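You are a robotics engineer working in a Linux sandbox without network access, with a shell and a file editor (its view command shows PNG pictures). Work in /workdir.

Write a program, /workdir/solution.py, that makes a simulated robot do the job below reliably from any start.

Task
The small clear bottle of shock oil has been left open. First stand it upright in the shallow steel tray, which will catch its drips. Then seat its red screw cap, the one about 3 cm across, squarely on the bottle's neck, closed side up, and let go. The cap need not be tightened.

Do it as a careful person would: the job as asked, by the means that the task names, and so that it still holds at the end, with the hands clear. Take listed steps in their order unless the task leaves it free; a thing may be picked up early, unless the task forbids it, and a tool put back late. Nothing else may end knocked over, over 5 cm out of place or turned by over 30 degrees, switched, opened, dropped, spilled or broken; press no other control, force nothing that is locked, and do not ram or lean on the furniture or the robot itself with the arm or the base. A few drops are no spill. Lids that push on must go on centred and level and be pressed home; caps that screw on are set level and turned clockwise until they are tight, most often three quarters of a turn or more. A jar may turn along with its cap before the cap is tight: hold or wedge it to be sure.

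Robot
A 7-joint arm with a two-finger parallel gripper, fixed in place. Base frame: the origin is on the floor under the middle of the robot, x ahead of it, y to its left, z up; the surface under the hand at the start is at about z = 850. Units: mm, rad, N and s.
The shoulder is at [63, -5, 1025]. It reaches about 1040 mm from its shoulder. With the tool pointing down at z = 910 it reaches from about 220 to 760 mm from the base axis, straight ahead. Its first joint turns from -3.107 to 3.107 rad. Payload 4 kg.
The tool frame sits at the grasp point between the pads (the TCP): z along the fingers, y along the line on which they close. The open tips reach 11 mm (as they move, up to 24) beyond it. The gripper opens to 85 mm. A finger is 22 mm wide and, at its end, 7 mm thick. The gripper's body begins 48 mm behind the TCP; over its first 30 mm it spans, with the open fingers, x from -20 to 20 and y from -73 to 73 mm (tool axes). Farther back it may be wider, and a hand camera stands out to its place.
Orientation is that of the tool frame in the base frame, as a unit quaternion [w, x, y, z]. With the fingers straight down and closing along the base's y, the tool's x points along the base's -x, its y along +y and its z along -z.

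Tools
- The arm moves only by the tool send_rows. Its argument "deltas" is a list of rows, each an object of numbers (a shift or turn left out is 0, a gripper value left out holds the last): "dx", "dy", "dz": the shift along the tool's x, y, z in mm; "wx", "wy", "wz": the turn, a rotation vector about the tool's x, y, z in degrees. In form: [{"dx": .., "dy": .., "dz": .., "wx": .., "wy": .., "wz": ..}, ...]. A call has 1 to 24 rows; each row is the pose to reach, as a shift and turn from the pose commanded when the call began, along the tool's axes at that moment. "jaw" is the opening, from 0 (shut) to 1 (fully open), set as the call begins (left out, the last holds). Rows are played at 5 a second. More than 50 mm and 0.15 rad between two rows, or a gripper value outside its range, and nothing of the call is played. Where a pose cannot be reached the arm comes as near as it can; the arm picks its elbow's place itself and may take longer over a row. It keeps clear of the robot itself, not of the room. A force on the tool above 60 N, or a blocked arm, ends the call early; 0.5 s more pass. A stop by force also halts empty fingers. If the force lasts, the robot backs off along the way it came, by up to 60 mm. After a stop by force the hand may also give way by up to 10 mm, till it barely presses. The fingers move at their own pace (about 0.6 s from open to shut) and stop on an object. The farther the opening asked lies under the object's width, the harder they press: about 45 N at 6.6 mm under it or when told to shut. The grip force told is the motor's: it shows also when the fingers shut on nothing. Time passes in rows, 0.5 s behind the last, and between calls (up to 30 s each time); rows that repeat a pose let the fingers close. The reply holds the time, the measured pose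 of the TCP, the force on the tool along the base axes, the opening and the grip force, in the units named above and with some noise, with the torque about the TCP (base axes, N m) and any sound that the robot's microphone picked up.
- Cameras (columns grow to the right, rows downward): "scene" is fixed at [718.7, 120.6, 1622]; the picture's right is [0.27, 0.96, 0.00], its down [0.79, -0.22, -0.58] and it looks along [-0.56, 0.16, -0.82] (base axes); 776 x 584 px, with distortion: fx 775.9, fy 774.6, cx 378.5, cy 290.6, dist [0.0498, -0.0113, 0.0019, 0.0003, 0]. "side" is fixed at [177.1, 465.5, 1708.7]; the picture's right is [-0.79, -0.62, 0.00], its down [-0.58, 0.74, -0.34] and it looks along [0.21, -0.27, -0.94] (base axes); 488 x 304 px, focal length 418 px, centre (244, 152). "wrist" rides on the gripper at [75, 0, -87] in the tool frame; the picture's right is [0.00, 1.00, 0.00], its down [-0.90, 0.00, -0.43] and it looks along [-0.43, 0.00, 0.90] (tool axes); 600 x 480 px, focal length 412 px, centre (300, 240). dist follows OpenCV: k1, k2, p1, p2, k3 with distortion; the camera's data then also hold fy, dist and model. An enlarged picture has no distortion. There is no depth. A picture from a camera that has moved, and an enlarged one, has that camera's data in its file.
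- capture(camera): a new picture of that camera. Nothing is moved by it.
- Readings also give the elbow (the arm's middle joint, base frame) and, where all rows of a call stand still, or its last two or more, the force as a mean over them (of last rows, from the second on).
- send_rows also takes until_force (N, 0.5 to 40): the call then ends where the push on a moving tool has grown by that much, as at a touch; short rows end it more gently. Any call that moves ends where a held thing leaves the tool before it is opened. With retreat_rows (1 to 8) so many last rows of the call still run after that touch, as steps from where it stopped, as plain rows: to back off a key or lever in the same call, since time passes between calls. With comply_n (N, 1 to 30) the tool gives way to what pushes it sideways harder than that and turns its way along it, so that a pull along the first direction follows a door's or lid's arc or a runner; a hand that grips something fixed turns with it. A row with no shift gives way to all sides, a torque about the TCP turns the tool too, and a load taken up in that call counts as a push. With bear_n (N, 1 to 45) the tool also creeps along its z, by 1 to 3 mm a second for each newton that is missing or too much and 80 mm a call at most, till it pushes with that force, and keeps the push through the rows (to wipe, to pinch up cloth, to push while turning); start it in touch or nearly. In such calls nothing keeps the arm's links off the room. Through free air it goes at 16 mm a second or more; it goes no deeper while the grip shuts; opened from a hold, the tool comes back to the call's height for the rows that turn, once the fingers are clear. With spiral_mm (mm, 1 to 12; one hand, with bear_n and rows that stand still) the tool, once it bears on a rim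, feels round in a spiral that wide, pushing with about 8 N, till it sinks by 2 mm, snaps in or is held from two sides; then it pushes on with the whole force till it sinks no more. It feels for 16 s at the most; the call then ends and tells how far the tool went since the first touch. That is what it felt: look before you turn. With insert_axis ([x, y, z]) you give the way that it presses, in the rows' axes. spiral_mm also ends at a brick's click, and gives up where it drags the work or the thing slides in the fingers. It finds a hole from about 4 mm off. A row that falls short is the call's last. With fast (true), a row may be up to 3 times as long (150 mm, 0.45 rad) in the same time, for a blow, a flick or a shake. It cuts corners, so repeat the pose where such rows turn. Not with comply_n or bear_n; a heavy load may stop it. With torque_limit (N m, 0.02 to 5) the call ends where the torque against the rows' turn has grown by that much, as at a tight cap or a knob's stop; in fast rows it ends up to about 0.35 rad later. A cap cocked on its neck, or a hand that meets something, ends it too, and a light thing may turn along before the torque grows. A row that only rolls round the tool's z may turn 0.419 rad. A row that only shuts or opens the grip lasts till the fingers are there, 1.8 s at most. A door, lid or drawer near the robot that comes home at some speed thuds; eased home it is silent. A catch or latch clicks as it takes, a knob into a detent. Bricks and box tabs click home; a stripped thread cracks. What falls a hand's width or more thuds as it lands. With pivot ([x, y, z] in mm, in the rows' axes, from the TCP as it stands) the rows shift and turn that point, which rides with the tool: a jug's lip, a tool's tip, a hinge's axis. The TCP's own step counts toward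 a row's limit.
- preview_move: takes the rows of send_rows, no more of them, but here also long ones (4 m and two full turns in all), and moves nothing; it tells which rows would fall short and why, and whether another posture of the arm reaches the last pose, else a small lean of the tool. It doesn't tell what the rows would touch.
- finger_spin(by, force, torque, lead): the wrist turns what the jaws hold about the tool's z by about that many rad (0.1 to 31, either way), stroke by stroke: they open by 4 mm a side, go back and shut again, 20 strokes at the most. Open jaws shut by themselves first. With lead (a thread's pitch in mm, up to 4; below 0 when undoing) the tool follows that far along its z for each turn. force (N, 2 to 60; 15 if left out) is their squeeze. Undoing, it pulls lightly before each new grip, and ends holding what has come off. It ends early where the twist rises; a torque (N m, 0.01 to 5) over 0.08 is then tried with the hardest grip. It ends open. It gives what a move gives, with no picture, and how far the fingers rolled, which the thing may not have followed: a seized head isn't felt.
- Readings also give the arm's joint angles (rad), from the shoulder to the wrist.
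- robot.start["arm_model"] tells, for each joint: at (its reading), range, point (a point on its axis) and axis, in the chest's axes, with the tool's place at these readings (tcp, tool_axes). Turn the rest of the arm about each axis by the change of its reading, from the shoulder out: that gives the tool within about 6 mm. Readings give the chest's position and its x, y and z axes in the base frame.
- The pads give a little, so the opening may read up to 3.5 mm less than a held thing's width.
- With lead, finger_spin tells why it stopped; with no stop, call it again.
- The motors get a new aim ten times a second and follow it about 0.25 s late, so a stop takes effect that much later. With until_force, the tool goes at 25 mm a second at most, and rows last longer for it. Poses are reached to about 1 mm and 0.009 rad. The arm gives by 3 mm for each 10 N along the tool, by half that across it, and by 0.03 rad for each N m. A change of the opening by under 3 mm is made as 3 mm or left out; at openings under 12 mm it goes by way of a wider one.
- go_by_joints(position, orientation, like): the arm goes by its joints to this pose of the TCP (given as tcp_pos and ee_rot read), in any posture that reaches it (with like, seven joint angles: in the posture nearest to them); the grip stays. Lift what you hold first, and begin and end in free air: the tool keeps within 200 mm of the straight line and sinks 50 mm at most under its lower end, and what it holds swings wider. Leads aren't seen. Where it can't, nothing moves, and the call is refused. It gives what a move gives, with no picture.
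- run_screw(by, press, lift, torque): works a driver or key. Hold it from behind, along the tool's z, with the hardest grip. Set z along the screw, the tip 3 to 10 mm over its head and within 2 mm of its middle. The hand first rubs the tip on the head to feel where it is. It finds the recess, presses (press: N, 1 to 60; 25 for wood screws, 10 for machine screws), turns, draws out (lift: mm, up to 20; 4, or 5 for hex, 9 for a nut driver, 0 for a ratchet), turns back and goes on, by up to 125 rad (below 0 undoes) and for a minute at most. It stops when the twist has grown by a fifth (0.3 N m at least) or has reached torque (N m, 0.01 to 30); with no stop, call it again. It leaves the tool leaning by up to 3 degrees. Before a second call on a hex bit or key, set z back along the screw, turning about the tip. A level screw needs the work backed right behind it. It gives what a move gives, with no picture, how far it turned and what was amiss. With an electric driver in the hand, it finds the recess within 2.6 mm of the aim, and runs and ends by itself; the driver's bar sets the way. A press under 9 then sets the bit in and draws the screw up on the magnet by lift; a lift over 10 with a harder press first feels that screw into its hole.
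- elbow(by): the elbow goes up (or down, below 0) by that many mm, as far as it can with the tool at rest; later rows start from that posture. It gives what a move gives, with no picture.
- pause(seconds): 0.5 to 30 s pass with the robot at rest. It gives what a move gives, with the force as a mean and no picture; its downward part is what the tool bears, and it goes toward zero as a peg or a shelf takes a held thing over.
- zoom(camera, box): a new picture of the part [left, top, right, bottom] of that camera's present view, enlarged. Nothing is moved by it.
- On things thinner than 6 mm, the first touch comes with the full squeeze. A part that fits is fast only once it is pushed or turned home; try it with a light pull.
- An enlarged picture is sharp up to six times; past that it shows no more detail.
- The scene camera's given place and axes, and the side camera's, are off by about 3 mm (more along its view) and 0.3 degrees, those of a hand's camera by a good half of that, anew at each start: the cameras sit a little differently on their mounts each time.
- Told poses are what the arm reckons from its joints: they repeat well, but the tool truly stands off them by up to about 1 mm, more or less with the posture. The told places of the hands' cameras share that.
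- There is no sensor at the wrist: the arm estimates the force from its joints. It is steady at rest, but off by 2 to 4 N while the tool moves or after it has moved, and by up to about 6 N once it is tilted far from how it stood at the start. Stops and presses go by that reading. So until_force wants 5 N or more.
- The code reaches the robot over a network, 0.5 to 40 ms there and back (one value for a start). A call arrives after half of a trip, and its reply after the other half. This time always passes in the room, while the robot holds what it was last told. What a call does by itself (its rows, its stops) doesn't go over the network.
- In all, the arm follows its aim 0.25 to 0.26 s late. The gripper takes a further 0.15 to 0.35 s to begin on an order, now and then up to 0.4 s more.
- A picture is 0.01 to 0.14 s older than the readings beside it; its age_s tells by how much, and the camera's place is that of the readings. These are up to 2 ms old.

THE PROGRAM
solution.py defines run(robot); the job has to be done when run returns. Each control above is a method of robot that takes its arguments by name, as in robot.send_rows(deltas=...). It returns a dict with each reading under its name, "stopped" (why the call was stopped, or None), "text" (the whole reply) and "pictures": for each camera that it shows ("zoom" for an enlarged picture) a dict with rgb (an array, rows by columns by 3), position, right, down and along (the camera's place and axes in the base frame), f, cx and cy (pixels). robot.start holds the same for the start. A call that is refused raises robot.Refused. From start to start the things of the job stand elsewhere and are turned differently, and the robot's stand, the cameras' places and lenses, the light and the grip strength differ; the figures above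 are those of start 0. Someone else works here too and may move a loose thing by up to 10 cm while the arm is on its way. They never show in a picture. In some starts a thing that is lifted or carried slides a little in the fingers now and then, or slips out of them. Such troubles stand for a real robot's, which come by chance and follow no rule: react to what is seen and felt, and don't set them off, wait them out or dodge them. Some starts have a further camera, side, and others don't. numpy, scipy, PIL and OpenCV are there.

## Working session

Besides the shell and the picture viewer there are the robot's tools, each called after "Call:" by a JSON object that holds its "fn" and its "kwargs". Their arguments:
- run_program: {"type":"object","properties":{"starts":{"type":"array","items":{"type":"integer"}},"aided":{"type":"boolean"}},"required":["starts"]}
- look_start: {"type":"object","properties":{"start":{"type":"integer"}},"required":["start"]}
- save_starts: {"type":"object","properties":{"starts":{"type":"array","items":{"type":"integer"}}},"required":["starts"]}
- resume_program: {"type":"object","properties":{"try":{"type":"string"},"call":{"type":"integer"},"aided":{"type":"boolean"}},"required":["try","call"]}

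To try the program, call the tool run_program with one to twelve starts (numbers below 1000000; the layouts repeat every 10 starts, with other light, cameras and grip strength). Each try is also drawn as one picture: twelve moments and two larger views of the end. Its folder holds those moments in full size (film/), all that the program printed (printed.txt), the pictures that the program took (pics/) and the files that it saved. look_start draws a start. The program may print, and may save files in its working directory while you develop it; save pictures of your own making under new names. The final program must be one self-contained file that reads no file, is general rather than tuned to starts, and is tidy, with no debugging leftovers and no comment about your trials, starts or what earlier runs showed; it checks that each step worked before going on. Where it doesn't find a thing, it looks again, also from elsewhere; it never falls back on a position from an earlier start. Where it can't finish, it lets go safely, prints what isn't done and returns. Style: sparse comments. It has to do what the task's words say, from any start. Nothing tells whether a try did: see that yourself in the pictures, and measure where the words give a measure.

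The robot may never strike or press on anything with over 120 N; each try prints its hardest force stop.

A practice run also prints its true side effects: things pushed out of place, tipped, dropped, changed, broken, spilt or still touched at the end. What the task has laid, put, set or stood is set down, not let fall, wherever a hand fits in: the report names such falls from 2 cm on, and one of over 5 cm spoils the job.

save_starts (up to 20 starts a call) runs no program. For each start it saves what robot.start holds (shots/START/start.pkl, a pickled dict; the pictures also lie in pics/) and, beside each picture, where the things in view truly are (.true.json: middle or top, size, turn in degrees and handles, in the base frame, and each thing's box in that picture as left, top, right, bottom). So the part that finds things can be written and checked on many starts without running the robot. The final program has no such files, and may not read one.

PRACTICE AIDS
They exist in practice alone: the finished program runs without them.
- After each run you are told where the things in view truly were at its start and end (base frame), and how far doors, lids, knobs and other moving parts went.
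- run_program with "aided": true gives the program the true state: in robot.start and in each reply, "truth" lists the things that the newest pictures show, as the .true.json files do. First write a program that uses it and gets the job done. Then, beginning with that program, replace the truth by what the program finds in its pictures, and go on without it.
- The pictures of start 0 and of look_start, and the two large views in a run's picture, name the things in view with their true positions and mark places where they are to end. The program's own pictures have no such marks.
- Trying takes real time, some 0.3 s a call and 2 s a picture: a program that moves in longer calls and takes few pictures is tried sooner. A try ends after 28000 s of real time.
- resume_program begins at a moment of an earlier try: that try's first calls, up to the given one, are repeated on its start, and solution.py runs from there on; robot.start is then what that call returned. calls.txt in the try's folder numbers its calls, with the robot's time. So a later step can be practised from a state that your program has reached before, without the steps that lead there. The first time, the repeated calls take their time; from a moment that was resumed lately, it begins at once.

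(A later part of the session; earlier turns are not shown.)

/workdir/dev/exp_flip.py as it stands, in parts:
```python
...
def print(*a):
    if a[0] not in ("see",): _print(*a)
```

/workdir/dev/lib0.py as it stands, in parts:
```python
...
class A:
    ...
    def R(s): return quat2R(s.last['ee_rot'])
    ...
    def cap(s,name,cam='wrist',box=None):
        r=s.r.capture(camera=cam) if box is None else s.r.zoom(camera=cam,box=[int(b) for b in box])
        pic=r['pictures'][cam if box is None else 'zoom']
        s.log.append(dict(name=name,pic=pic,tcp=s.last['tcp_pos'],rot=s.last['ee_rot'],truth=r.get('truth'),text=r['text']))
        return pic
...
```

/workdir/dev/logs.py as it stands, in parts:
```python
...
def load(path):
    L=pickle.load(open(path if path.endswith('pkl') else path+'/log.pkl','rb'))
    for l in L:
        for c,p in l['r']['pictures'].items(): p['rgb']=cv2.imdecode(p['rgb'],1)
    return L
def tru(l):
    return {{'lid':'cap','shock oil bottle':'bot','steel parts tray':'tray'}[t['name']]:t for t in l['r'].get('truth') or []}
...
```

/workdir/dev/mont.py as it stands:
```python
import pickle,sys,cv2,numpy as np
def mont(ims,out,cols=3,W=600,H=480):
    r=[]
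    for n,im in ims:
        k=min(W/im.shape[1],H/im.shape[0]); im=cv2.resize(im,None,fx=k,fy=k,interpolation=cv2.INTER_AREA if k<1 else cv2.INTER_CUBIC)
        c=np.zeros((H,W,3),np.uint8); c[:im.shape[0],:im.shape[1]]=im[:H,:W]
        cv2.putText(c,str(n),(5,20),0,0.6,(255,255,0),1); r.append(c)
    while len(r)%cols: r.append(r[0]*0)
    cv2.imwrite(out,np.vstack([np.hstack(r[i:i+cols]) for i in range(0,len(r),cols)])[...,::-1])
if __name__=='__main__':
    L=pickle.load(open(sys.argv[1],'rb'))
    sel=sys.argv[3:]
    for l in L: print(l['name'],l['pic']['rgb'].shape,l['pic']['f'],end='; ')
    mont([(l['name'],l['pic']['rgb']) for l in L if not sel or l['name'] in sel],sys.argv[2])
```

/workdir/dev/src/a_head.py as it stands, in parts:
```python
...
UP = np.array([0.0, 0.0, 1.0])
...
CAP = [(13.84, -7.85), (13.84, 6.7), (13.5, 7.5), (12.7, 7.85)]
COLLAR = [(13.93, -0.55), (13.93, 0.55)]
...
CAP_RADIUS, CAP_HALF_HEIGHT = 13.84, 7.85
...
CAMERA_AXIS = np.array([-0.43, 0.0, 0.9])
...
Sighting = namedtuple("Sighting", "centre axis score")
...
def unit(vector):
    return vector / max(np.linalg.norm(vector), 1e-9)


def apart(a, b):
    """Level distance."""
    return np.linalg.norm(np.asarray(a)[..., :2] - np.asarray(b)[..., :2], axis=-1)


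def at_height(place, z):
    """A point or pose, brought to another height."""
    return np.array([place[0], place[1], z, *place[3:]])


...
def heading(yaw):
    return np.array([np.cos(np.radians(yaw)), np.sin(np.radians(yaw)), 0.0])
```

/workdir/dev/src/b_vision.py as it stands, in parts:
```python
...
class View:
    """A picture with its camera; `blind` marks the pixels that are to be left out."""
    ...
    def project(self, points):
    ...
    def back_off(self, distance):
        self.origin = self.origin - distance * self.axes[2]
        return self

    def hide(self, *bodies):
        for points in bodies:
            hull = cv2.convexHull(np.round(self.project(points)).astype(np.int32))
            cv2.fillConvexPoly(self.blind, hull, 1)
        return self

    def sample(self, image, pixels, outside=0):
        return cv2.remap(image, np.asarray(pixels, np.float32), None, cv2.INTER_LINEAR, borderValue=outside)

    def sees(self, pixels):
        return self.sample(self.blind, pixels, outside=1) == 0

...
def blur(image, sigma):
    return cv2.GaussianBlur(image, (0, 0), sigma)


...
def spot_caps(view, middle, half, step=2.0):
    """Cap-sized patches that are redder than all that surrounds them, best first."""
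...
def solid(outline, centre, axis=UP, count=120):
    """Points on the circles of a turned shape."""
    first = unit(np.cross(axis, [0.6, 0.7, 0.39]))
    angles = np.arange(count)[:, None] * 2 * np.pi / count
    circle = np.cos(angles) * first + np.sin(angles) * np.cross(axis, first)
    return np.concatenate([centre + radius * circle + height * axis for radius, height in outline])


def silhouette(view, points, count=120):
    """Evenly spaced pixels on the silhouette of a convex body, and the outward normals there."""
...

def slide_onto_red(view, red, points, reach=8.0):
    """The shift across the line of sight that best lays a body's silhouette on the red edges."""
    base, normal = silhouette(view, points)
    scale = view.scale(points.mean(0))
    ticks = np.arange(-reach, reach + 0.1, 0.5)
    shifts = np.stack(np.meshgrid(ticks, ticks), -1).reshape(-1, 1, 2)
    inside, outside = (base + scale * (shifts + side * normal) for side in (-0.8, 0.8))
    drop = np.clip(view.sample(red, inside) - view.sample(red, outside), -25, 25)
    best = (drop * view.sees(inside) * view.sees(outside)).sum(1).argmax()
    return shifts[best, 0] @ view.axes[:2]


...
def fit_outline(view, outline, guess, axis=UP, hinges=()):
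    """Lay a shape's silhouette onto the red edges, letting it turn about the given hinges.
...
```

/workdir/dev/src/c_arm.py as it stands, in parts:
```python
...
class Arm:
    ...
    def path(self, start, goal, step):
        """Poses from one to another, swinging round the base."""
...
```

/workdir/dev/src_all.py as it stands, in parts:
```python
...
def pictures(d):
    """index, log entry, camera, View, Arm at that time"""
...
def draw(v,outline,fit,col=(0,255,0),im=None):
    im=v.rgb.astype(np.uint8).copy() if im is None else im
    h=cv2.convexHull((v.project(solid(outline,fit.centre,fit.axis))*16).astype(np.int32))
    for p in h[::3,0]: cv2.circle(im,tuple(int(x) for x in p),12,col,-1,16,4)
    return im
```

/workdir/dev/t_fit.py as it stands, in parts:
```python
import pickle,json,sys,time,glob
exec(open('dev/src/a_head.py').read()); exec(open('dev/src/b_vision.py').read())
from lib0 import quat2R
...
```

Call:
{"fn": "run_program", "kwargs": {"starts": [22,25,27,28,29,31], "aided": true}}

```text
start 22: the program ran to its end; ended at 431 s after 266 calls; force stops 0; side effects: none; picture: runs/016_start22/film.png
truly, at the start (base frame, mm): shock oil bottle middle [571.0, 392.0, 906.0], turned 38.0 degrees; steel parts tray top [363.0, 448.0, 852.0], turned -45.0 degrees; lid middle [490.0, 207.0, 858.0], turned -45.0 degrees; steel parts tray middle [363.0, 448.0, 860.0], turned -45.0 degrees
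truly, at the end (base frame, mm): 
truly, parts that move: front right wheel turns from 0 (shut) to 360 (open) degrees: -0 at the start, -0 to -0 on the way, -0 at the end; steering tie rod turns from 0 (shut) to 30 (open) degrees: -0 at the start, -0 to -0 on the way, -0 at the end; steering servo arm turns from 0 (shut) to 30 (open) degrees: 0 at the start, 0 to 0 on the way, 0 at the end; battery strap turns from 0 (shut) to 180 (open) degrees: 180 at the start, 180 to 180 on the way, 180 at the end; front left wheel turns from 0 (shut) to 360 (open) degrees: -0 at the start, -0 to -0 on the way, -0 at the end; rear right wheel turns from 0 (shut) to 360 (open) degrees: -0 at the start, -0 to -0 on the way, -0 at the end; steering stick turns from 0 (shut) to 25 (open) degrees: -0 at the start, -0 to -0 on the way, -0 at the end
pose [569. 392. 953.   8.  10.] -30 0 0
pose [361. 447. 954.  26.  10.] -30 0 0
carry 0
pose [ 487.  207.  860. -184.   30.] -210 0 0
pose [ 493.  206.  864. -185.  -52.] -210 0 0
carry 0 0 0 0
flip 0 [495. 206. 868.] [-0.99  0.08  0.14] [([493.0, 206.0, 864.0], 90, -95.0)]
pose [ 489.  206.  868. -185.   30.] -210 0 0
pose [ 493.  206.  864. -185.  -52.] -210 0 0
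carry 0 0 0 0
flip 1 [491. 206. 865.] [-0.14  0.01 -0.99] [([490.0, 206.0, 858.0], 180, -136.0)]
pose [ 486.  206.  861. -304.   30.] -330 0 0
Looking again: the cap has moved
pose [486. 206. 861. -49.  30.] -75 0 0
pose [493. 206. 864. -95. -52.] -120 0 0
carry 0 0 0 0
flip 0 [493. 209. 867.] [ 0.08  0.99 -0.14] [([491.0, 206.0, 864.0], 90, 175.0)]
pose [ 486.  206.  873. -275.   30.] -301 0 0
pose [ 493.  206.  864. -215.  -52.] -240 0 0
carry 0 0 0 0
flip 1 [492. 206. 864.] [-0.11  0.08 -0.99] []
Not done: the cap is not seated on the bottle (row 1 steps farther than a row can; nothing moved).

start 25: the program ran to its end; ended at 121 s after 92 calls; force stops 0; side effects: none; picture: runs/016_start25/film.png
truly, at the start (base frame, mm): shock oil bottle middle [544.0, 460.0, 906.0], turned 108.0 degrees; steel parts tray top [379.0, 393.0, 852.0], turned -45.0 degrees; lid middle [506.0, 153.0, 858.0], turned -45.0 degrees; steel parts tray middle [379.0, 393.0, 860.0], turned -45.0 degrees
truly, at the end (base frame, mm): shock oil bottle middle [382.0, 393.0, 908.0], turned 115.0 degrees; steel parts tray top [379.0, 393.0, 852.0], turned -45.0 degrees; lid middle [509.0, 158.0, 864.0], turned -84.0 degrees; front right wheel middle [715.0, 390.0, 966.0], turned to -0.0 degrees (shut 0.0, open 360.0); steel parts tray middle [379.0, 393.0, 860.0], turned -45.0 degrees; front left wheel middle [787.0, 317.0, 938.0], turned to -0.0 degrees (shut 0.0, open 360.0); light kit lead middle [727.0, 395.0, 859.0], turned -45.0 degrees; battery strap middle [773.0, 465.0, 1003.0], turned to 180.0 degrees (shut 0.0, open 180.0); crawler chassis middle [809.0, 412.0, 967.0], turned -45.0 degrees; battery pack middle [820.0, 422.0, 989.0], turned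 -45.0 degrees; pack wire middle [792.0, 460.0, 1002.0]
truly, parts that move: front right wheel turns from 0 (shut) to 360 (open) degrees: -0 at the start, -0 to -0 on the way, -0 at the end; steering tie rod turns from 0 (shut) to 30 (open) degrees: -0 at the start, -0 to -0 on the way, -0 at the end; front left wheel turns from 0 (shut) to 360 (open) degrees: -0 at the start, -0 to -0 on the way, -0 at the end; battery strap turns from 0 (shut) to 180 (open) degrees: 180 at the start, 180 to 180 on the way, 180 at the end; steering servo arm turns from 0 (shut) to 30 (open) degrees: 0 at the start, 0 to 0 on the way, 0 at the end; rear right wheel turns from 0 (shut) to 360 (open) degrees: -0 at the start, -0 to -0 on the way, -0 at the end; rear axle turns from 0 (shut) to 11 (open) degrees: 9 at the start, 9 to 9 on the way, 9 at the end; steering stick turns from 0 (shut) to 25 (open) degrees: -0 at the start, -0 to -0 on the way, -0 at the end
pose [544. 458. 953.  13.  20.] -30 0 0
pose [382. 393. 955.  21.  20.] -30 0 0
carry 0
pose [ 506.  151.  859. -176.   30.] -195 1 0
pose [ 505.  155.  864. -176.  -52.] -195 0 0
carry 0 0 0 0
flip 0 [509. 155. 865.] [-0.99 -0.08  0.14] [([509.0, 158.0, 864.0], 89, -84.0)]
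Not done: the cap is not seated on the bottle (row 1 steps farther than a row can; nothing moved).

start 27: the program ran to its end; ended at 302 s after 188 calls; force stops 0; side effects: none; picture: runs/016_start27/film.png
truly, at the start (base frame, mm): shock oil bottle middle [489.0, 439.0, 906.0], turned 14.0 degrees; steel parts tray top [367.0, 381.0, 852.0], turned -45.0 degrees; lid middle [494.0, 141.0, 858.0], turned -45.0 degrees; steel parts tray middle [367.0, 381.0, 860.0], turned -45.0 degrees
truly, at the end (base frame, mm): shock oil bottle middle [368.0, 382.0, 908.0], turned 19.0 degrees; steel parts tray top [367.0, 381.0, 852.0], turned -45.0 degrees; lid middle [496.0, 140.0, 864.0], turned 48.0 degrees; steel parts tray middle [367.0, 381.0, 860.0], turned -45.0 degrees; steering tie rod middle [741.0, 342.0, 957.0], turned to -0.0 degrees (shut 0.0, open 30.0); steering servo arm middle [747.0, 346.0, 962.0], turned to 0.0 degrees (shut 0.0, open 30.0); front right wheel middle [714.0, 390.0, 966.0], turned to -0.0 degrees (shut 0.0, open 360.0); right steering knuckle middle [722.0, 382.0, 963.0], turned to 0.0 degrees (shut 0.0, open 28.0); front left wheel middle [787.0, 317.0, 938.0], turned to -0.0 degrees (shut 0.0, open 360.0)
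truly, parts that move: front right wheel turns from 0 (shut) to 360 (open) degrees: -0 at the start, -0 to -0 on the way, -0 at the end; right steering knuckle turns from 0 (shut) to 28 (open) degrees: 0 at the start, 0 to 0 on the way, 0 at the end; steering tie rod turns from 0 (shut) to 30 (open) degrees: -0 at the start, -0 to -0 on the way, -0 at the end; steering servo arm turns from 0 (shut) to 30 (open) degrees: 0 at the start, 0 to 0 on the way, 0 at the end; front left wheel turns from 0 (shut) to 360 (open) degrees: -0 at the start, -0 to -0 on the way, -0 at the end; left steering knuckle turns from 0 (shut) to 28 (open) degrees: 0 at the start, 0 to 0 on the way, 0 at the end; battery strap turns from 0 (shut) to 180 (open) degrees: 180 at the start, 180 to 180 on the way, 180 at the end; charger mode key slides from 0 (shut) to 1 (open) mm: -0 at the start, -0 to -0 on the way, -0 at the end
pose [491. 441. 953.  16.  10.] -30 0 0
pose [370. 384. 953.  21.  10.] -30 0 0
carry 0
pose [497. 143. 859. -12.  30.] -30 0 0
pose [ 497.  142.  864. -102.  -52.] -120 0 0
carry 0 0 0 0
flip 0 [499. 144. 862.] [-0.21 -0.97  0.14] [([498.0, 144.0, 864.0], 90, 168.0)]
pose [ 499.  146.  870. -102.   30.] -120 0 0
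pose [ 497.  142.  864. -102.  -52.] -120 0 0
carry 0 0 0 0
flip 1 [497. 139. 862.] [-0.04 -0.13 -0.99] [([497.0, 138.0, 858.0], 180, 105.0)]
pose [ 499.  140.  859. -252.   30.] -270 0 0
pose [ 497.  142.  864. -222.  -52.] -240 0 0
carry 0 0 0 0
flip 2 [499. 141. 864.] [ 0.74 -0.66 -0.14] [([496.0, 140.0, 864.0], 90, 48.0)]
Not done: the cap is not seated on the bottle (row 1 steps farther than a row can; nothing moved).

start 28: the program ran to its end; ended at 562 s after 341 calls; force stops 0; side effects: none; picture: runs/016_start28/film.png
truly, at the start (base frame, mm): shock oil bottle middle [443.0, 236.0, 906.0], turned 140.0 degrees; steel parts tray top [336.0, 421.0, 852.0], turned -45.0 degrees; lid middle [463.0, 180.0, 858.0], turned -45.0 degrees; steel parts tray middle [336.0, 421.0, 860.0], turned -45.0 degrees
truly, at the end (base frame, mm): shock oil bottle middle [336.0, 421.0, 908.0], turned 165.0 degrees; steel parts tray top [336.0, 421.0, 852.0], turned -45.0 degrees; lid middle [336.0, 421.0, 963.0], turned -57.0 degrees; steel parts tray middle [336.0, 421.0, 860.0], turned -45.0 degrees; front right wheel middle [644.0, 390.0, 966.0], turned to -0.0 degrees (shut 0.0, open 360.0); right steering knuckle middle [651.0, 382.0, 963.0], turned to 0.0 degrees (shut 0.0, open 28.0); steering tie rod middle [670.0, 342.0, 957.0], turned to -0.0 degrees (shut 0.0, open 30.0); steering servo arm middle [677.0, 346.0, 962.0], turned to 0.0 degrees (shut 0.0, open 30.0); battery strap middle [703.0, 465.0, 1003.0], turned to 180.0 degrees (shut 0.0, open 180.0); cream pack plug middle [705.0, 482.0, 1009.0], turned 141.0 degrees; pack wire middle [721.0, 460.0, 1002.0]; pack wire middle [724.0, 462.0, 1003.0]; light kit lead middle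 [657.0, 395.0, 859.0], turned -45.0 degrees; radio power switch middle [443.0, 768.0, 892.0], slid to 0.0 (shut 0.0, open 10.0); steering stick middle [502.0, 762.0, 913.0], turned to -0.0 degrees (shut 0.0, open 25.0); front left wheel middle [716.0, 317.0, 938.0], turned to -0.0 degrees (shut 0.0, open 360.0)
truly, parts that move: front right wheel turns from 0 (shut) to 360 (open) degrees: -0 at the start, -0 to -0 on the way, -0 at the end; right steering knuckle turns from 0 (shut) to 28 (open) degrees: 0 at the start, 0 to 0 on the way, 0 at the end; steering tie rod turns from 0 (shut) to 30 (open) degrees: -0 at the start, -0 to -0 on the way, -0 at the end; steering servo arm turns from 0 (shut) to 30 (open) degrees: 0 at the start, 0 to 0 on the way, 0 at the end; battery strap turns from 0 (shut) to 180 (open) degrees: 180 at the start, 180 to 180 on the way, 180 at the end; rear right wheel turns from 0 (shut) to 360 (open) degrees: -0 at the start, -0 to -0 on the way, -0 at the end; front left wheel turns from 0 (shut) to 360 (open) degrees: -0 at the start, -0 to -0 on the way, -0 at the end; left steering knuckle turns from 0 (shut) to 28 (open) degrees: 0 at the start, 0 to 0 on the way, 0 at the end
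pose [445. 236. 953.   2.  10.] -30 0 0
pose [338. 423. 953.  27.  10.] -30 0 0
carry 0
pose [ 465.  181.  859. -246.   30.] -270 0 0
pose [ 463.  181.  864. -216.  -52.] -240 0 0
carry 0 0 0 0
flip 0 [466. 180. 864.] [-0.8   0.58  0.14] [([466.0, 180.0, 864.0], 90, 54.0)]
pose [ 467.  180.  867. -216.   30.] -239 0 0
Looking again: the cap has moved
pose [ 466.  180.  868. -186.   30.] -210 0 0
pose [ 463.  181.  864. -276.   38.] -300 0 0
carry 0 0 0 0
flip 0 [463. 181. 864.] [0.1  0.98 0.15] [([462.0, 181.0, 864.0], 90, -5.0)]
pose [ 461.  182.  871. -275.   30.] -300 0 0
pose [ 463.  181.  864. -216.  -52.] -240 0 0
carry 0 0 0 0
flip 1 [462. 182. 862.] [-0.11  0.09 -0.99] [([462.0, 183.0, 858.0], 180, 131.0)]
pose [ 464.  183.  859. -291.   30.] -315 0 0
pose [ 463.  181.  864. -216.  -52.] -240 0 0
carry 0 0 0 0
flip 2 [465. 179. 864.] [ 0.8  -0.58 -0.14] [([463.0, 179.0, 864.0], 90, -125.0)]
pose [464. 180. 867. -36. -10.] -60 0 0
pose [463. 181. 864. -36.  38.] -60 0 0
carry 0 0 0 0
flip 3 [462. 182. 865.] [ 0.54 -0.39  0.75] [([450.0, 194.0, 858.0], 0, -87.0)]
pose [452. 194. 859.  -4.  10.] -30 0 0
pose [337. 423. 987.  27.  10.] -30 0 0
carry 0 0 0 0
miss [ -0.57  -0.38 -13.95] -0.9 0.89 0.99
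miss [-0.19  0.11  0.36] -0.2 0.89 1.0
sank 8.9
final [-0.11 -0.04 15.66] [ 0.    -0.005  1.   ] 0.8 1.0
Done: the bottle stands in the tray and its cap sits on the neck.

start 29: the program ran to its end; ended at 429 s after 307 calls; force stops 0; side effects: none; picture: runs/016_start29/film.png
truly, at the start (base frame, mm): shock oil bottle middle [457.0, 328.0, 906.0], turned 62.0 degrees; steel parts tray top [435.0, 521.0, 852.0], turned -45.0 degrees; lid middle [563.0, 280.0, 858.0], turned -45.0 degrees; front right wheel middle [644.0, 390.0, 966.0], turned to -0.0 degrees (shut 0.0, open 360.0); steering tie rod middle [670.0, 342.0, 957.0], turned to -0.0 degrees (shut 0.0, open 30.0); steering servo arm middle [676.0, 346.0, 962.0], turned to 0.0 degrees (shut 0.0, open 30.0); front left wheel middle [716.0, 317.0, 938.0], turned to -0.0 degrees (shut 0.0, open 360.0); cream pack balance plug middle [694.0, 446.0, 988.0], turned 10.0 degrees; balance wire middle [709.0, 437.0, 996.0]; balance wire middle [707.0, 440.0, 995.0]; balance wire middle [711.0, 441.0, 996.0]; battery strap middle [703.0, 465.0, 1003.0], turned to 180.0 degrees (shut 0.0, open 180.0); light kit lead middle [656.0, 395.0, 859.0], turned -45.0 degrees; pack wire middle [721.0, 460.0, 1002.0]; cream pack plug middle [705.0, 483.0, 1009.0], turned 142.0 degrees; pack wire middle [724.0, 463.0, 1003.0]
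truly, at the end (base frame, mm): shock oil bottle middle [435.0, 521.0, 908.0], turned 74.0 degrees; steel parts tray top [435.0, 521.0, 852.0], turned -45.0 degrees; lid middle [435.0, 521.0, 963.0], turned 24.0 degrees; steel parts tray middle [435.0, 521.0, 860.0], turned -45.0 degrees; front right wheel middle [644.0, 390.0, 966.0], turned to -0.0 degrees (shut 0.0, open 360.0); cream pack plug middle [705.0, 483.0, 1009.0], turned 142.0 degrees; cream pack balance plug middle [694.0, 446.0, 988.0], turned 10.0 degrees; battery strap middle [703.0, 465.0, 1003.0], turned to 180.0 degrees (shut 0.0, open 180.0); balance wire middle [707.0, 440.0, 995.0]; balance wire middle [709.0, 437.0, 996.0]; balance wire middle [711.0, 441.0, 996.0]; pack wire middle [721.0, 460.0, 1002.0]; pack wire middle [724.0, 463.0, 1003.0]; steering tie rod middle [670.0, 342.0, 957.0], turned to -0.0 degrees (shut 0.0, open 30.0); steering stick middle [502.0, 762.0, 913.0], turned to -0.0 degrees (shut 0.0, open 25.0); controller lead middle [727.0, 447.0, 971.0]
truly, parts that move: front right wheel turns from 0 (shut) to 360 (open) degrees: -0 at the start, -0 to -0 on the way, -0 at the end; steering tie rod turns from 0 (shut) to 30 (open) degrees: -0 at the start, -0 to -0 on the way, -0 at the end; steering servo arm turns from 0 (shut) to 30 (open) degrees: 0 at the start, 0 to 0 on the way, 0 at the end; front left wheel turns from 0 (shut) to 360 (open) degrees: -0 at the start, -0 to -0 on the way, -0 at the end; battery strap turns from 0 (shut) to 180 (open) degrees: 180 at the start, 180 to 180 on the way, 180 at the end; left steering knuckle turns from 0 (shut) to 28 (open) degrees: 0 at the start, 0 to 0 on the way, 0 at the end; steering stick turns from 0 (shut)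 to 25 (open) degrees: -0 at the start, -0 to -0 on the way, -0 at the end; radio power switch slides from 0 (shut) to 10 (open) mm: 0 at the start, 0 to 0 on the way, 0 at the end
pose [455. 326. 953.  10.  10.] -30 0 0
pose [434. 520. 953.  24.  10.] -30 0 0
carry 0
pose [560. 279. 860.  -1.  30.] -30 0 0
pose [560. 279. 864. -91. -52.] -120 0 0
carry 0 0 0 0
Looking again: stopped in row 10: the held thing left the tool; the commanded pose is now the measured one
pose [574. 264. 860. -48.  30.] -75 0 0
pose [560. 279. 864. -91. -52.] -120 0 0
carry 0 0 0 0
flip 0 [561. 282. 867.] [-0.02 -0.99  0.14] [([559.0, 281.0, 864.0], 90, 179.0)]
pose [554. 280. 871. -91.  20.] -120 0 0
pose [560. 279. 864. -91. -52.] -120 0 0
carry 0 0 0 0
flip 1 [560. 277. 865.] [ 0.   -0.31 -0.95] [([559.0, 277.0, 858.0], 180, 97.0)]
pose [ 556.  276.  861. -241.   30.] -270 0 0
pose [ 560.  279.  864. -211.  -52.] -240 0 0
carry 0 0 0 0
flip 2 [563. 278. 866.] [ 0.85 -0.51 -0.13] [([557.0, 280.0, 864.0], 90, 60.0)]
pose [ 553.  279.  868. -211.   10.] -240 0 0
pose [ 560.  279.  864. -211.  -52.] -240 0 0
carry 0 0 0 0
flip 3 [558. 280. 865.] [ 0.41 -0.24  0.88] [([552.0, 288.0, 858.0], 0, 0.0)]
pose [549. 287. 860.   0.  10.] -30 0 0
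pose [435. 520. 987.  24.  10.] -30 0 0
carry 0 0 0 0
miss [ -0.1    0.   -11.56] -1.0 0.96 1.0
miss [-0.45 -0.65 -0.48] -0.8 0.98 1.0
miss [-0.08  0.7   0.29] -0.7 1.0 1.0
miss [ 0.58 -0.16  0.29] -0.9 0.97 1.0
miss [-0.52  0.42 -0.33] -0.8 0.97 1.0
miss [ 0.01 -0.46 -0.5 ] -0.9 0.99 1.0
sank 9.7
final [-0.11 -0.02 15.67] [0.029 0.015 0.999] 0.82 1.0
Done: the bottle stands in the tray and its cap sits on the neck.

start 31: the program ran to its end; ended at 522 s after 358 calls; force stops 0; side effects: none; picture: runs/016_start31/film.png
truly, at the start (base frame, mm): shock oil bottle middle [501.0, 364.0, 906.0], turned -175.0 degrees; steel parts tray top [475.0, 490.0, 852.0], turned -45.0 degrees; lid middle [602.0, 249.0, 858.0], turned -45.0 degrees
truly, at the end (base frame, mm): shock oil bottle middle [476.0, 492.0, 908.0], turned -165.0 degrees; steel parts tray top [475.0, 490.0, 852.0], turned -45.0 degrees; lid middle [589.0, 203.0, 858.0], turned -36.0 degrees; steel parts tray middle [475.0, 490.0, 860.0], turned -45.0 degrees
truly, parts that move: front right wheel turns from 0 (shut) to 360 (open) degrees: -0 at the start, -0 to -0 on the way, -0 at the end; right steering knuckle turns from 0 (shut) to 28 (open) degrees: 0 at the start, 0 to 0 on the way, 0 at the end; battery strap turns from 0 (shut) to 180 (open) degrees: 180 at the start, 180 to 180 on the way, 180 at the end; steering tie rod turns from 0 (shut) to 30 (open) degrees: -0 at the start, -0 to -0 on the way, -0 at the end; radio power switch slides from 0 (shut) to 10 (open) mm: 0 at the start, 0 to 0 on the way, 0 at the end; steering stick turns from 0 (shut) to 25 (open) degrees: -0 at the start, -0 to -0 on the way, -0 at the end; throttle stick turns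 from 0 (shut) to 25 (open) degrees: 0 at the start, 0 to 0 on the way, 0 at the end; front left wheel turns from 0 (shut) to 360 (open) degrees: -0 at the start, -0 to -0 on the way, -0 at the end
pose [503. 365. 953.   9.  10.] -30 0 0
pose [478. 492. 953.  20.  10.] -30 0 0
carry 0
pose [ 604.  249.  861. -230.   30.] -255 0 0
Looking again: the cap has moved
pose [ 604.  250.  860. -290.   30.] -315 0 0
pose [ 603.  250.  864. -215.  -52.] -240 0 0
carry 0 0 0 0
flip 0 [605. 249. 864.] [-0.81  0.57  0.13] [([604.0, 249.0, 864.0], 90, 55.0)]
pose [ 605.  249.  869. -214.   10.] -238 0 0
Looking again: the cap has moved
pose [ 605.  249.  867. -245.   30.] -270 0 0
Looking again: the fingers met something
pose [ 605.  249.  868. -245.   30.] -270 0 0
Looking again: the fingers met something
pose [605. 249. 869. -65.  30.] -90 0 0
pose [603. 250. 864. -95. -52.] -120 0 0
carry 0 0 0 0
Looking again: stopped in row 18: the held thing left the tool; the commanded pose is now the measured one
Not done: the cap is not seated on the bottle (the cap is not to be found).
```

```bash
cd /workdir; cat > dev/mkcaps.py <<'EOF'
exec(open('/workdir/dev/src_all.py').read())
import os
out=[]
for d in sorted(glob.glob('runs/01[1-9]_*')+glob.glob('runs/0[2-9]?_*')):
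    if not os.path.exists(d+'/log.pkl'): continue
    P=list(pictures(d)); 
    err=None
    for k,(i,l,c,v) in enumerate(P):
        if c!='zoom': continue
        T=tru(l)
        if err is None and 'bot' in T and 'measure' in l['where']:
            g=np.array(T['bot']['centre'],float); g[2]=946.5
            f=fit_outline(v,COLLAR,g)
            if f.score>0.8: err=(f.centre[2]-946.5)/(v.R@CAMERA_AXIS)[2]
        if 'cap' not in T or v.width<40 or T['cap']['centre'][2]>870 or 'see_cap_over_collar' in l['where']: continue
        t=T['cap']; c0=np.array(t['centre'],float)
        if np.abs(v.project(c0)-v.size/2).max()>110: continue
        v.back_off(err or 0); v.hide(*v.fingers)
        w=P[k-1][3]; w.back_off(err or 0)
        sp=spot_caps(w,at_height(c0[:2],857.85),60); sp=[s for s in sp if apart(s.centre,c0)<20]
        v.guess=sp[0].centre if sp else None; v.spot=sp[0].score if sp else 0
        v.name=f'{d[5:8]}_{d[14:]}:{i}'; v.true=c0; v.tilt=t['tilt']; v.yaw=t['yaw']; v.rgb=v.rgb.astype(np.uint8)
        out.append(v.__dict__)
pickle.dump(out,open('dev/caps.pkl','wb'))
print(len(out),[(t,sum(abs(o['tilt']-t)<20 for o in out)) for t in (0,90,180)], 'unspotted',[(o['name'],o['tilt']) for o in out if o['guess'] is None])
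print(sorted(round(o['spot'],2) for o in out)[:20])
side=[o for o in out if 60<o['tilt']<120]
mont([(f"{o['name']} y{o['yaw']:.0f}",o['rgb'][40:440,100:500]) for o in side[::2][:40]],'dev/a.png',8,225,225)
EOF
python dev/mkcaps.py
```

```text
202 [(0, 75), (90, 91), (180, 36)] unspotted [('015_24:107', 90), ('016_22:110', 90), ('016_27:118', 90), ('016_28:116', 90), ('016_28:160', 90), ('016_28:210', 90), ('016_29:140', 90), ('016_31:201', 90), ('016_31:244', 90)]
[0, 0, 0, 0, 0, 0, 0, 0, 0, 0.11, 0.12, 0.16, 0.18, 0.2, 0.21, 0.21, 0.23, 0.24, 0.25, 0.25]
```

View /workdir/dev/a.png

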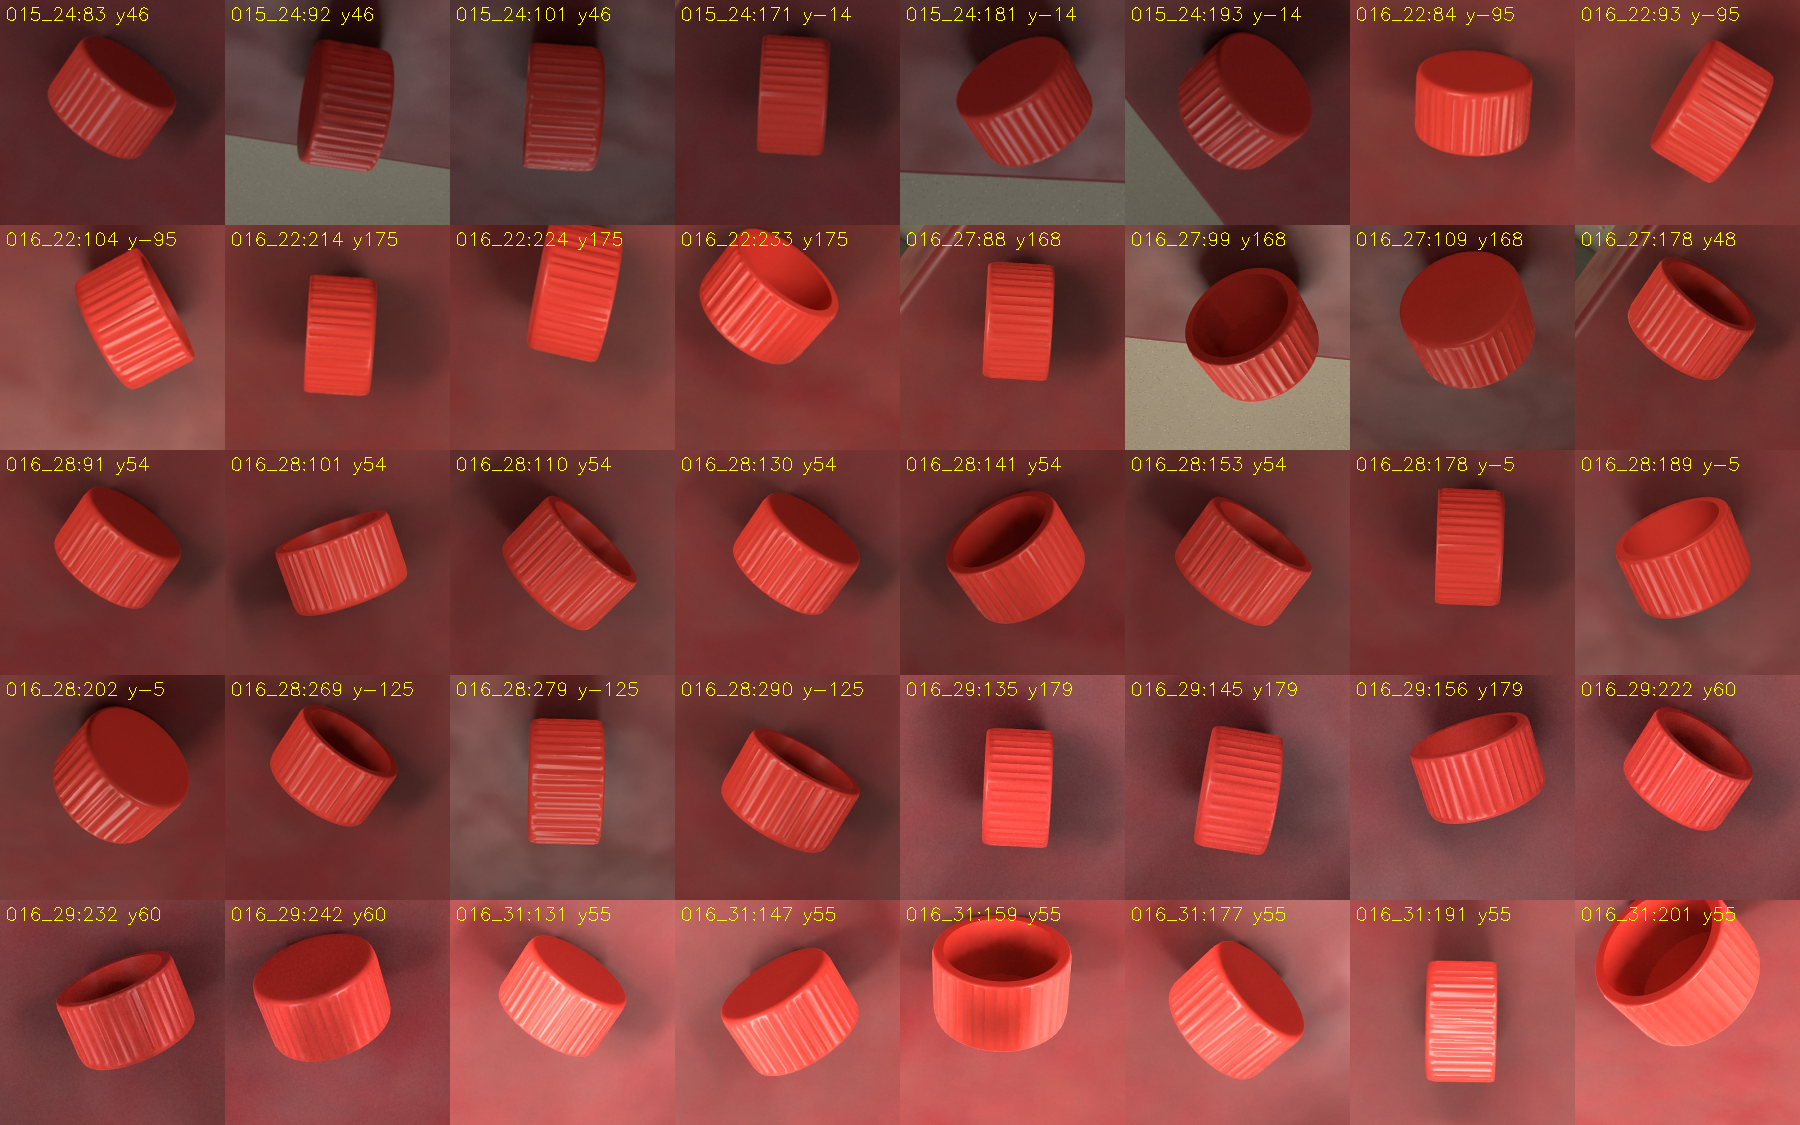

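```bash
cd /workdir; cat > dev/v.py <<'EOF'
exec(open('/workdir/dev/src_all.py').read())
out=pickle.load(open('dev/caps.pkl','rb'))
up=[o for o in out if o['tilt']<20 and o['name'][:3]>='015']; inv=[o for o in out if o['tilt']>160]
sel=up[::4][:10]+[o for o in up if '_31' in o['name']][:14]+inv[::2][:16]
mont([(f"{o['name']}",o['rgb'][40:440,100:500]) for o in sel],'dev/a.png',8,225,225)
EOF
python dev/v.py
```

```text
(no output)
```

View /workdir/dev/a.png

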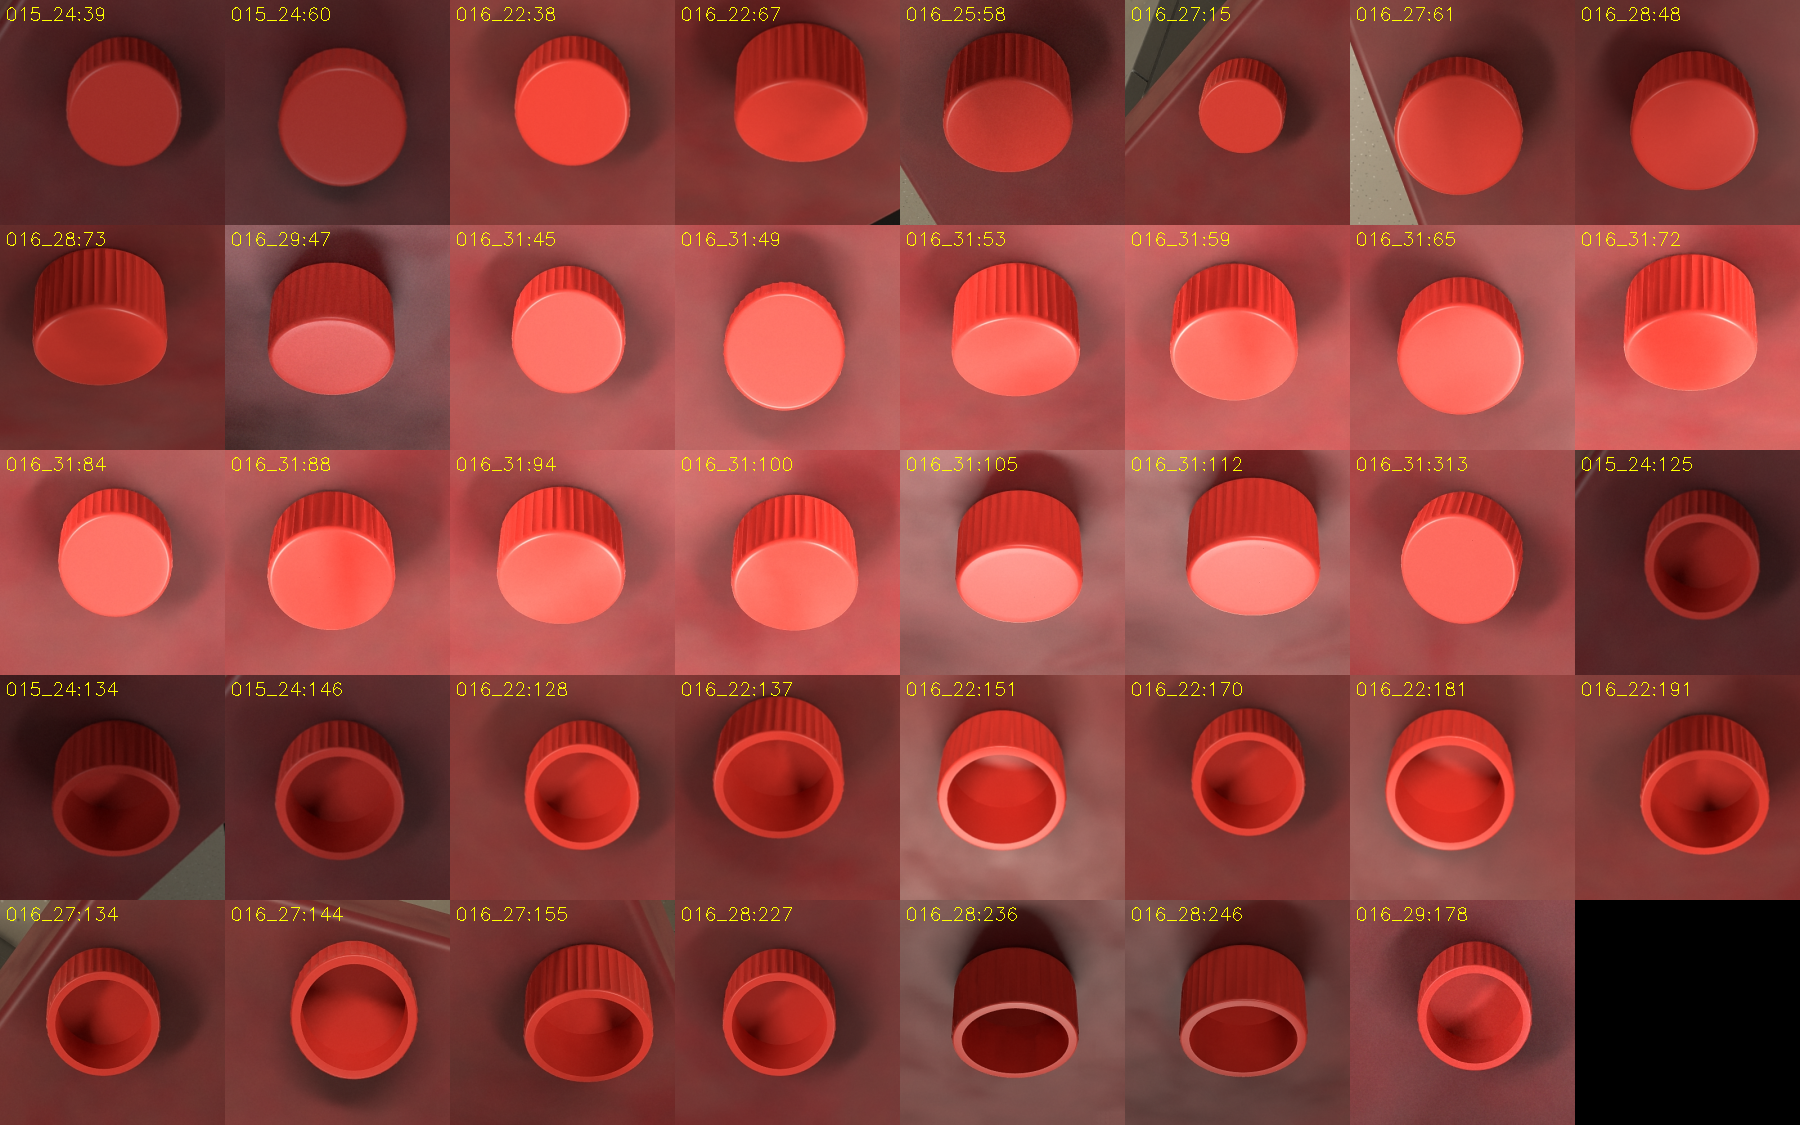

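```bash
cd /workdir; python - <<'EOF'
p='dev/src/b_vision.py'; s=open(p).read()
s=s[:s.index("def slide_onto_red")]+'''def edge_image(view):
    """Redness, followed by the three colours, all with the grain evened out."""
    root = blur(16 * np.sqrt(view.rgb + 4), 1.0)
    return np.dstack([root[..., 0] - 1.14 * root[..., 1], root])


def slide_onto_edges(view, image, points, reach=8.0):
    """The shift across the line of sight that best lays a body's silhouette on the edges of something red."""
    base, normal = silhouette(view, points)
    scale = view.scale(points.mean(0))
    ticks = np.arange(-reach, reach + 0.1, 0.5)
    shifts = np.stack(np.meshgrid(ticks, ticks), -1).reshape(-1, 1, 2)
    inside, outside = (base + scale * (shifts + side * normal) for side in (-0.8, 0.8))
    step = view.sample(image, inside) - view.sample(image, outside)
    drop = np.clip(step[..., 0], -25, 25) + np.minimum(0.5 * np.linalg.norm(step[..., 1:], axis=-1), 12)
    best = (drop * view.sees(inside) * view.sees(outside)).sum(1).argmax()
    return shifts[best, 0] @ view.axes[:2]


def find_edges(view, image, points, reach):
    """Where the red ends, or else the colour changes, within `reach` pixels of a body's silhouette."""
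    base, normal = silhouette(view, points)
    offsets = np.arange(-reach - 2, reach + 2.01, 0.5)
    lines = base[:, None] + normal[:, None] * offsets[:, None]
    profile = view.sample(image, lines)
    step = profile[:, :-6] - profile[:, 6:]
    drop = np.where(step[:, 1:-1, :1].max(1) > 10, step[..., 0], 0.9 * np.linalg.norm(step[..., 1:], axis=-1))
    best = drop[:, 1:-1].argmax(1) + 1
    before, at, after = (drop[np.arange(len(best)), best + i] for i in (-1, 0, 1))
    shift = np.clip(0.25 * (before - after) / np.minimum(before - 2 * at + after, -1e-6), -0.5, 0.5)
    edge = base + normal * (offsets[best + 3] + shift)[:, None]
    seen = view.sees(lines).all(1)
    return edge[seen], normal[seen], at[seen] > 10


def fit_outline(view, outline, guess, axis=UP, hinges=()):
    """Lay a red shape's silhouette onto the edges, letting it turn about the given hinges.

    The score is the share of the silhouette that agrees.
    """
    image, scale, hinges = edge_image(view), view.scale(guess), np.reshape(hinges, (-1, 3))

    def placed(x):
        return guess + x[:3], Rotation.from_rotvec(x[3:] @ hinges, degrees=True).apply(axis)

    def misfit(x):
        pixels = view.project(solid(outline, *placed(x)))
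        return ((normal @ pixels.T).max(1) - (normal * edge).sum(1)) / scale

    best = np.append(slide_onto_edges(view, image, solid(outline, guess, axis)), np.zeros(len(hinges)))
    for reach in (2.0, 1.2, 0.7, 0.6):
        edge, normal, strong = find_edges(view, image, solid(outline, *placed(best)), max(reach * scale, 2.0))
        if strong.sum() < 20:
            return Sighting(guess, axis, 0.0)
        best = least_squares(lambda x: np.append(misfit(x)[strong], 0.005 * x[2:]), best, loss="cauchy",
                             f_scale=reach / 6, x_scale=10.0, max_nfev=15).x
    return Sighting(*placed(best), float(np.mean(strong & (abs(misfit(best)) < max(0.3, 0.8 / scale)))))


def cap_surface(view, cap):
    """The end of a cap that faces the camera: its normal, how much it looks open, and how well the ribs agree."""
    sight = unit(view.origin - cap.centre)
    facing = cap.axis * np.copysign(1, cap.axis @ sight)
    shade = np.log(blur(view.rgb, 0.15 * view.scale(cap.centre)).sum(-1) + 30)

    def rings(outline):
        points = solid(outline, cap.centre, facing, 200).reshape(len(outline), -1, 3)
        return points, view.sample(shade, view.project(points))

    def ripple(values):
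        return abs(2 * values - np.roll(values, 2, 1) - np.roll(values, -2, 1))

    _, face = rings([(radius, CAP_HALF_HEIGHT) for radius in (8.5, 9.5, 10.6, 12.3)])
    points, wall = rings([(CAP_RADIUS, height) for height in (-5, -2, 1, 4)])
    shown = (points[1] - points[1].mean(0)) @ sight > 0
    hollow = np.median(abs(face[3] - 2 * face[2] + face[1]))
    return facing, hollow, np.log((ripple(wall)[:, shown].mean() + 0.002) / (ripple(face[:2]).mean() + 0.002))


def fit_cap(view, guess):
    """A loose cap, however it lies; `axis` points to its closed side."""
    raised = guess + (view.origin - guess) * (CAP_RADIUS - CAP_HALF_HEIGHT) / (view.origin - guess)[2]
    fits = [fit_outline(view, CAP, guess, axis) for axis in (UP, -UP)]
    fits += [fit_outline(view, CAP, raised, heading(yaw), [UP]) for yaw in range(0, 360, 45)]
    best = max(fits, key=lambda fit: fit.score + 0.1 * np.clip(cap_surface(view, fit)[2], -1, 1))
    facing, hollow, _ = cap_surface(view, best)
    return best._replace(axis=-facing if hollow > 0.06 else facing)

'''
open(p,'w').write(s)
EOF
cat > dev/t_cap.py <<'EOF'
exec(open('/workdir/dev/src_all.py').read())
import re
from multiprocessing import Pool
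out=pickle.load(open('dev/caps.pkl','rb'))
def view(o):
    v=View.__new__(View); v.__dict__.update(o); v.rgb=v.rgb.astype(np.float32)
    if o['tilt']<20: v.axis=UP
    elif o['tilt']>160: v.axis=-UP
    else:
        run,st=o['name'].split(':')[0].split('_'); v.axis=None
        for m in re.finditer(r'flip \d \[.*?\] \[(.*?)\] \[\(\[.*?\], (\d+), (.*?)\)',open(f'runs/{run}_start{st}/printed.txt').read()):
            if abs(float(m[3])-o['yaw'])<4:
                a=np.array(m[1].split(),float); h=heading(o['yaw']+90); v.axis=h*np.sign(h@a)
    return v
def job(o):
    v=view(o); t=time.time()
    g=v.guess if v.guess is not None else at_height(v.true,857.85)
    f=fit_cap(v,g); facing,hollow,ribs=cap_surface(v,f)
    return f,hollow,ribs,abs(f.axis@unit(v.origin-f.centre)),time.time()-t
if __name__=='__main__':
    cv2.setNumThreads(1)
    R=Pool(6).map(job,out); bad=[]
    H={0:[],1:[]}
    for o,(f,hollow,ribs,see,t) in zip(out,R):
        v=view(o)
        if v.axis is None: continue
        d=f.axis@v.axis; e=np.linalg.norm(f.centre-v.true)
        if abs(d)>0.98 and see>0.3: H[int(v.axis@(v.origin-v.true)<0)].append(round(float(hollow),3))
        if d<0.98 or f.score<0.75:
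            print(v.name,v.tilt,'dot %.2f err %.1f score %.2f hollow %.3f ribs %.2f see %.2f'%(d,e,f.score,hollow,ribs,see),v.guess is None); bad.append((v.name,draw(v,CAP,f)[40:440,100:500]))
    print('closed',sorted(H[0])[-12:],'open',sorted(H[1])[:12],'time',np.mean([r[4] for r in R]))
    if bad: mont(bad[:24],'dev/a.png',6,300,300)
EOF
nproc; OMP_NUM_THREADS=1 python dev/t_cap.py
```

```text
2
015_24:101 90 dot -1.00 err 3.4 score 0.92 hollow 0.039 ribs 2.03 see 0.07 False
015_24:171 90 dot -1.00 err 7.3 score 0.97 hollow 0.022 ribs 1.79 see 0.01 False
015_24:176 90 dot -1.00 err 1.9 score 1.00 hollow 0.060 ribs 2.38 see 0.32 False
016_22:151 180 dot 1.00 err 5.9 score 0.54 hollow 0.096 ribs 1.23 see 0.83 False
016_22:158 180 dot 0.00 err 8.6 score 0.73 hollow 0.048 ribs 0.60 see 0.76 False
016_22:214 90 dot -1.00 err 10.2 score 0.97 hollow 0.017 ribs 1.85 see 0.01 False
016_22:219 90 dot -1.00 err 8.0 score 0.98 hollow 0.043 ribs 2.29 see 0.07 False
016_28:105 90 dot -1.00 err 2.4 score 0.97 hollow 0.042 ribs 1.19 see 0.02 False
016_28:178 90 dot -1.00 err 6.7 score 0.98 hollow 0.018 ribs 1.75 see 0.01 False
016_28:236 180 dot 0.00 err 10.2 score 0.79 hollow 0.047 ribs 0.53 see 0.76 False
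016_28:246 180 dot 0.00 err 9.8 score 0.75 hollow 0.064 ribs 0.56 see 0.76 False
016_28:252 180 dot 0.00 err 7.3 score 0.72 hollow 0.067 ribs 0.53 see 0.78 False
016_28:273 90 dot -1.00 err 2.7 score 0.97 hollow 0.056 ribs 1.43 see 0.01 False
016_29:151 90 dot -1.00 err 4.3 score 0.98 hollow 0.036 ribs 1.14 see 0.02 False
016_31:142 90 dot 1.00 err 14.7 score 0.71 hollow 0.022 ribs 2.43 see 0.11 False
016_31:185 90 dot -1.00 err 3.2 score 0.92 hollow 0.040 ribs 1.07 see 0.01 False
016_31:191 90 dot -1.00 err 6.4 score 1.00 hollow 0.021 ribs 1.59 see 0.00 False
016_31:227 90 dot 1.00 err 9.3 score 0.62 hollow 0.012 ribs 2.84 see 0.07 False
016_31:271 90 dot 1.00 err 8.3 score 0.50 hollow 0.011 ribs 2.06 see 0.02 False
016_31:277 90 dot -1.00 err 1.9 score 0.98 hollow 0.025 ribs 2.10 see 0.08 False
closed [0.037, 0.039, 0.039, 0.042, 0.044, 0.046, 0.047, 0.048, 0.049, 0.049, 0.052, 0.053] open [0.06, 0.091, 0.094, 0.096, 0.148, 0.149, 0.151, 0.157, 0.167, 0.17, 0.177, 0.177] time 1.964527424019162
```

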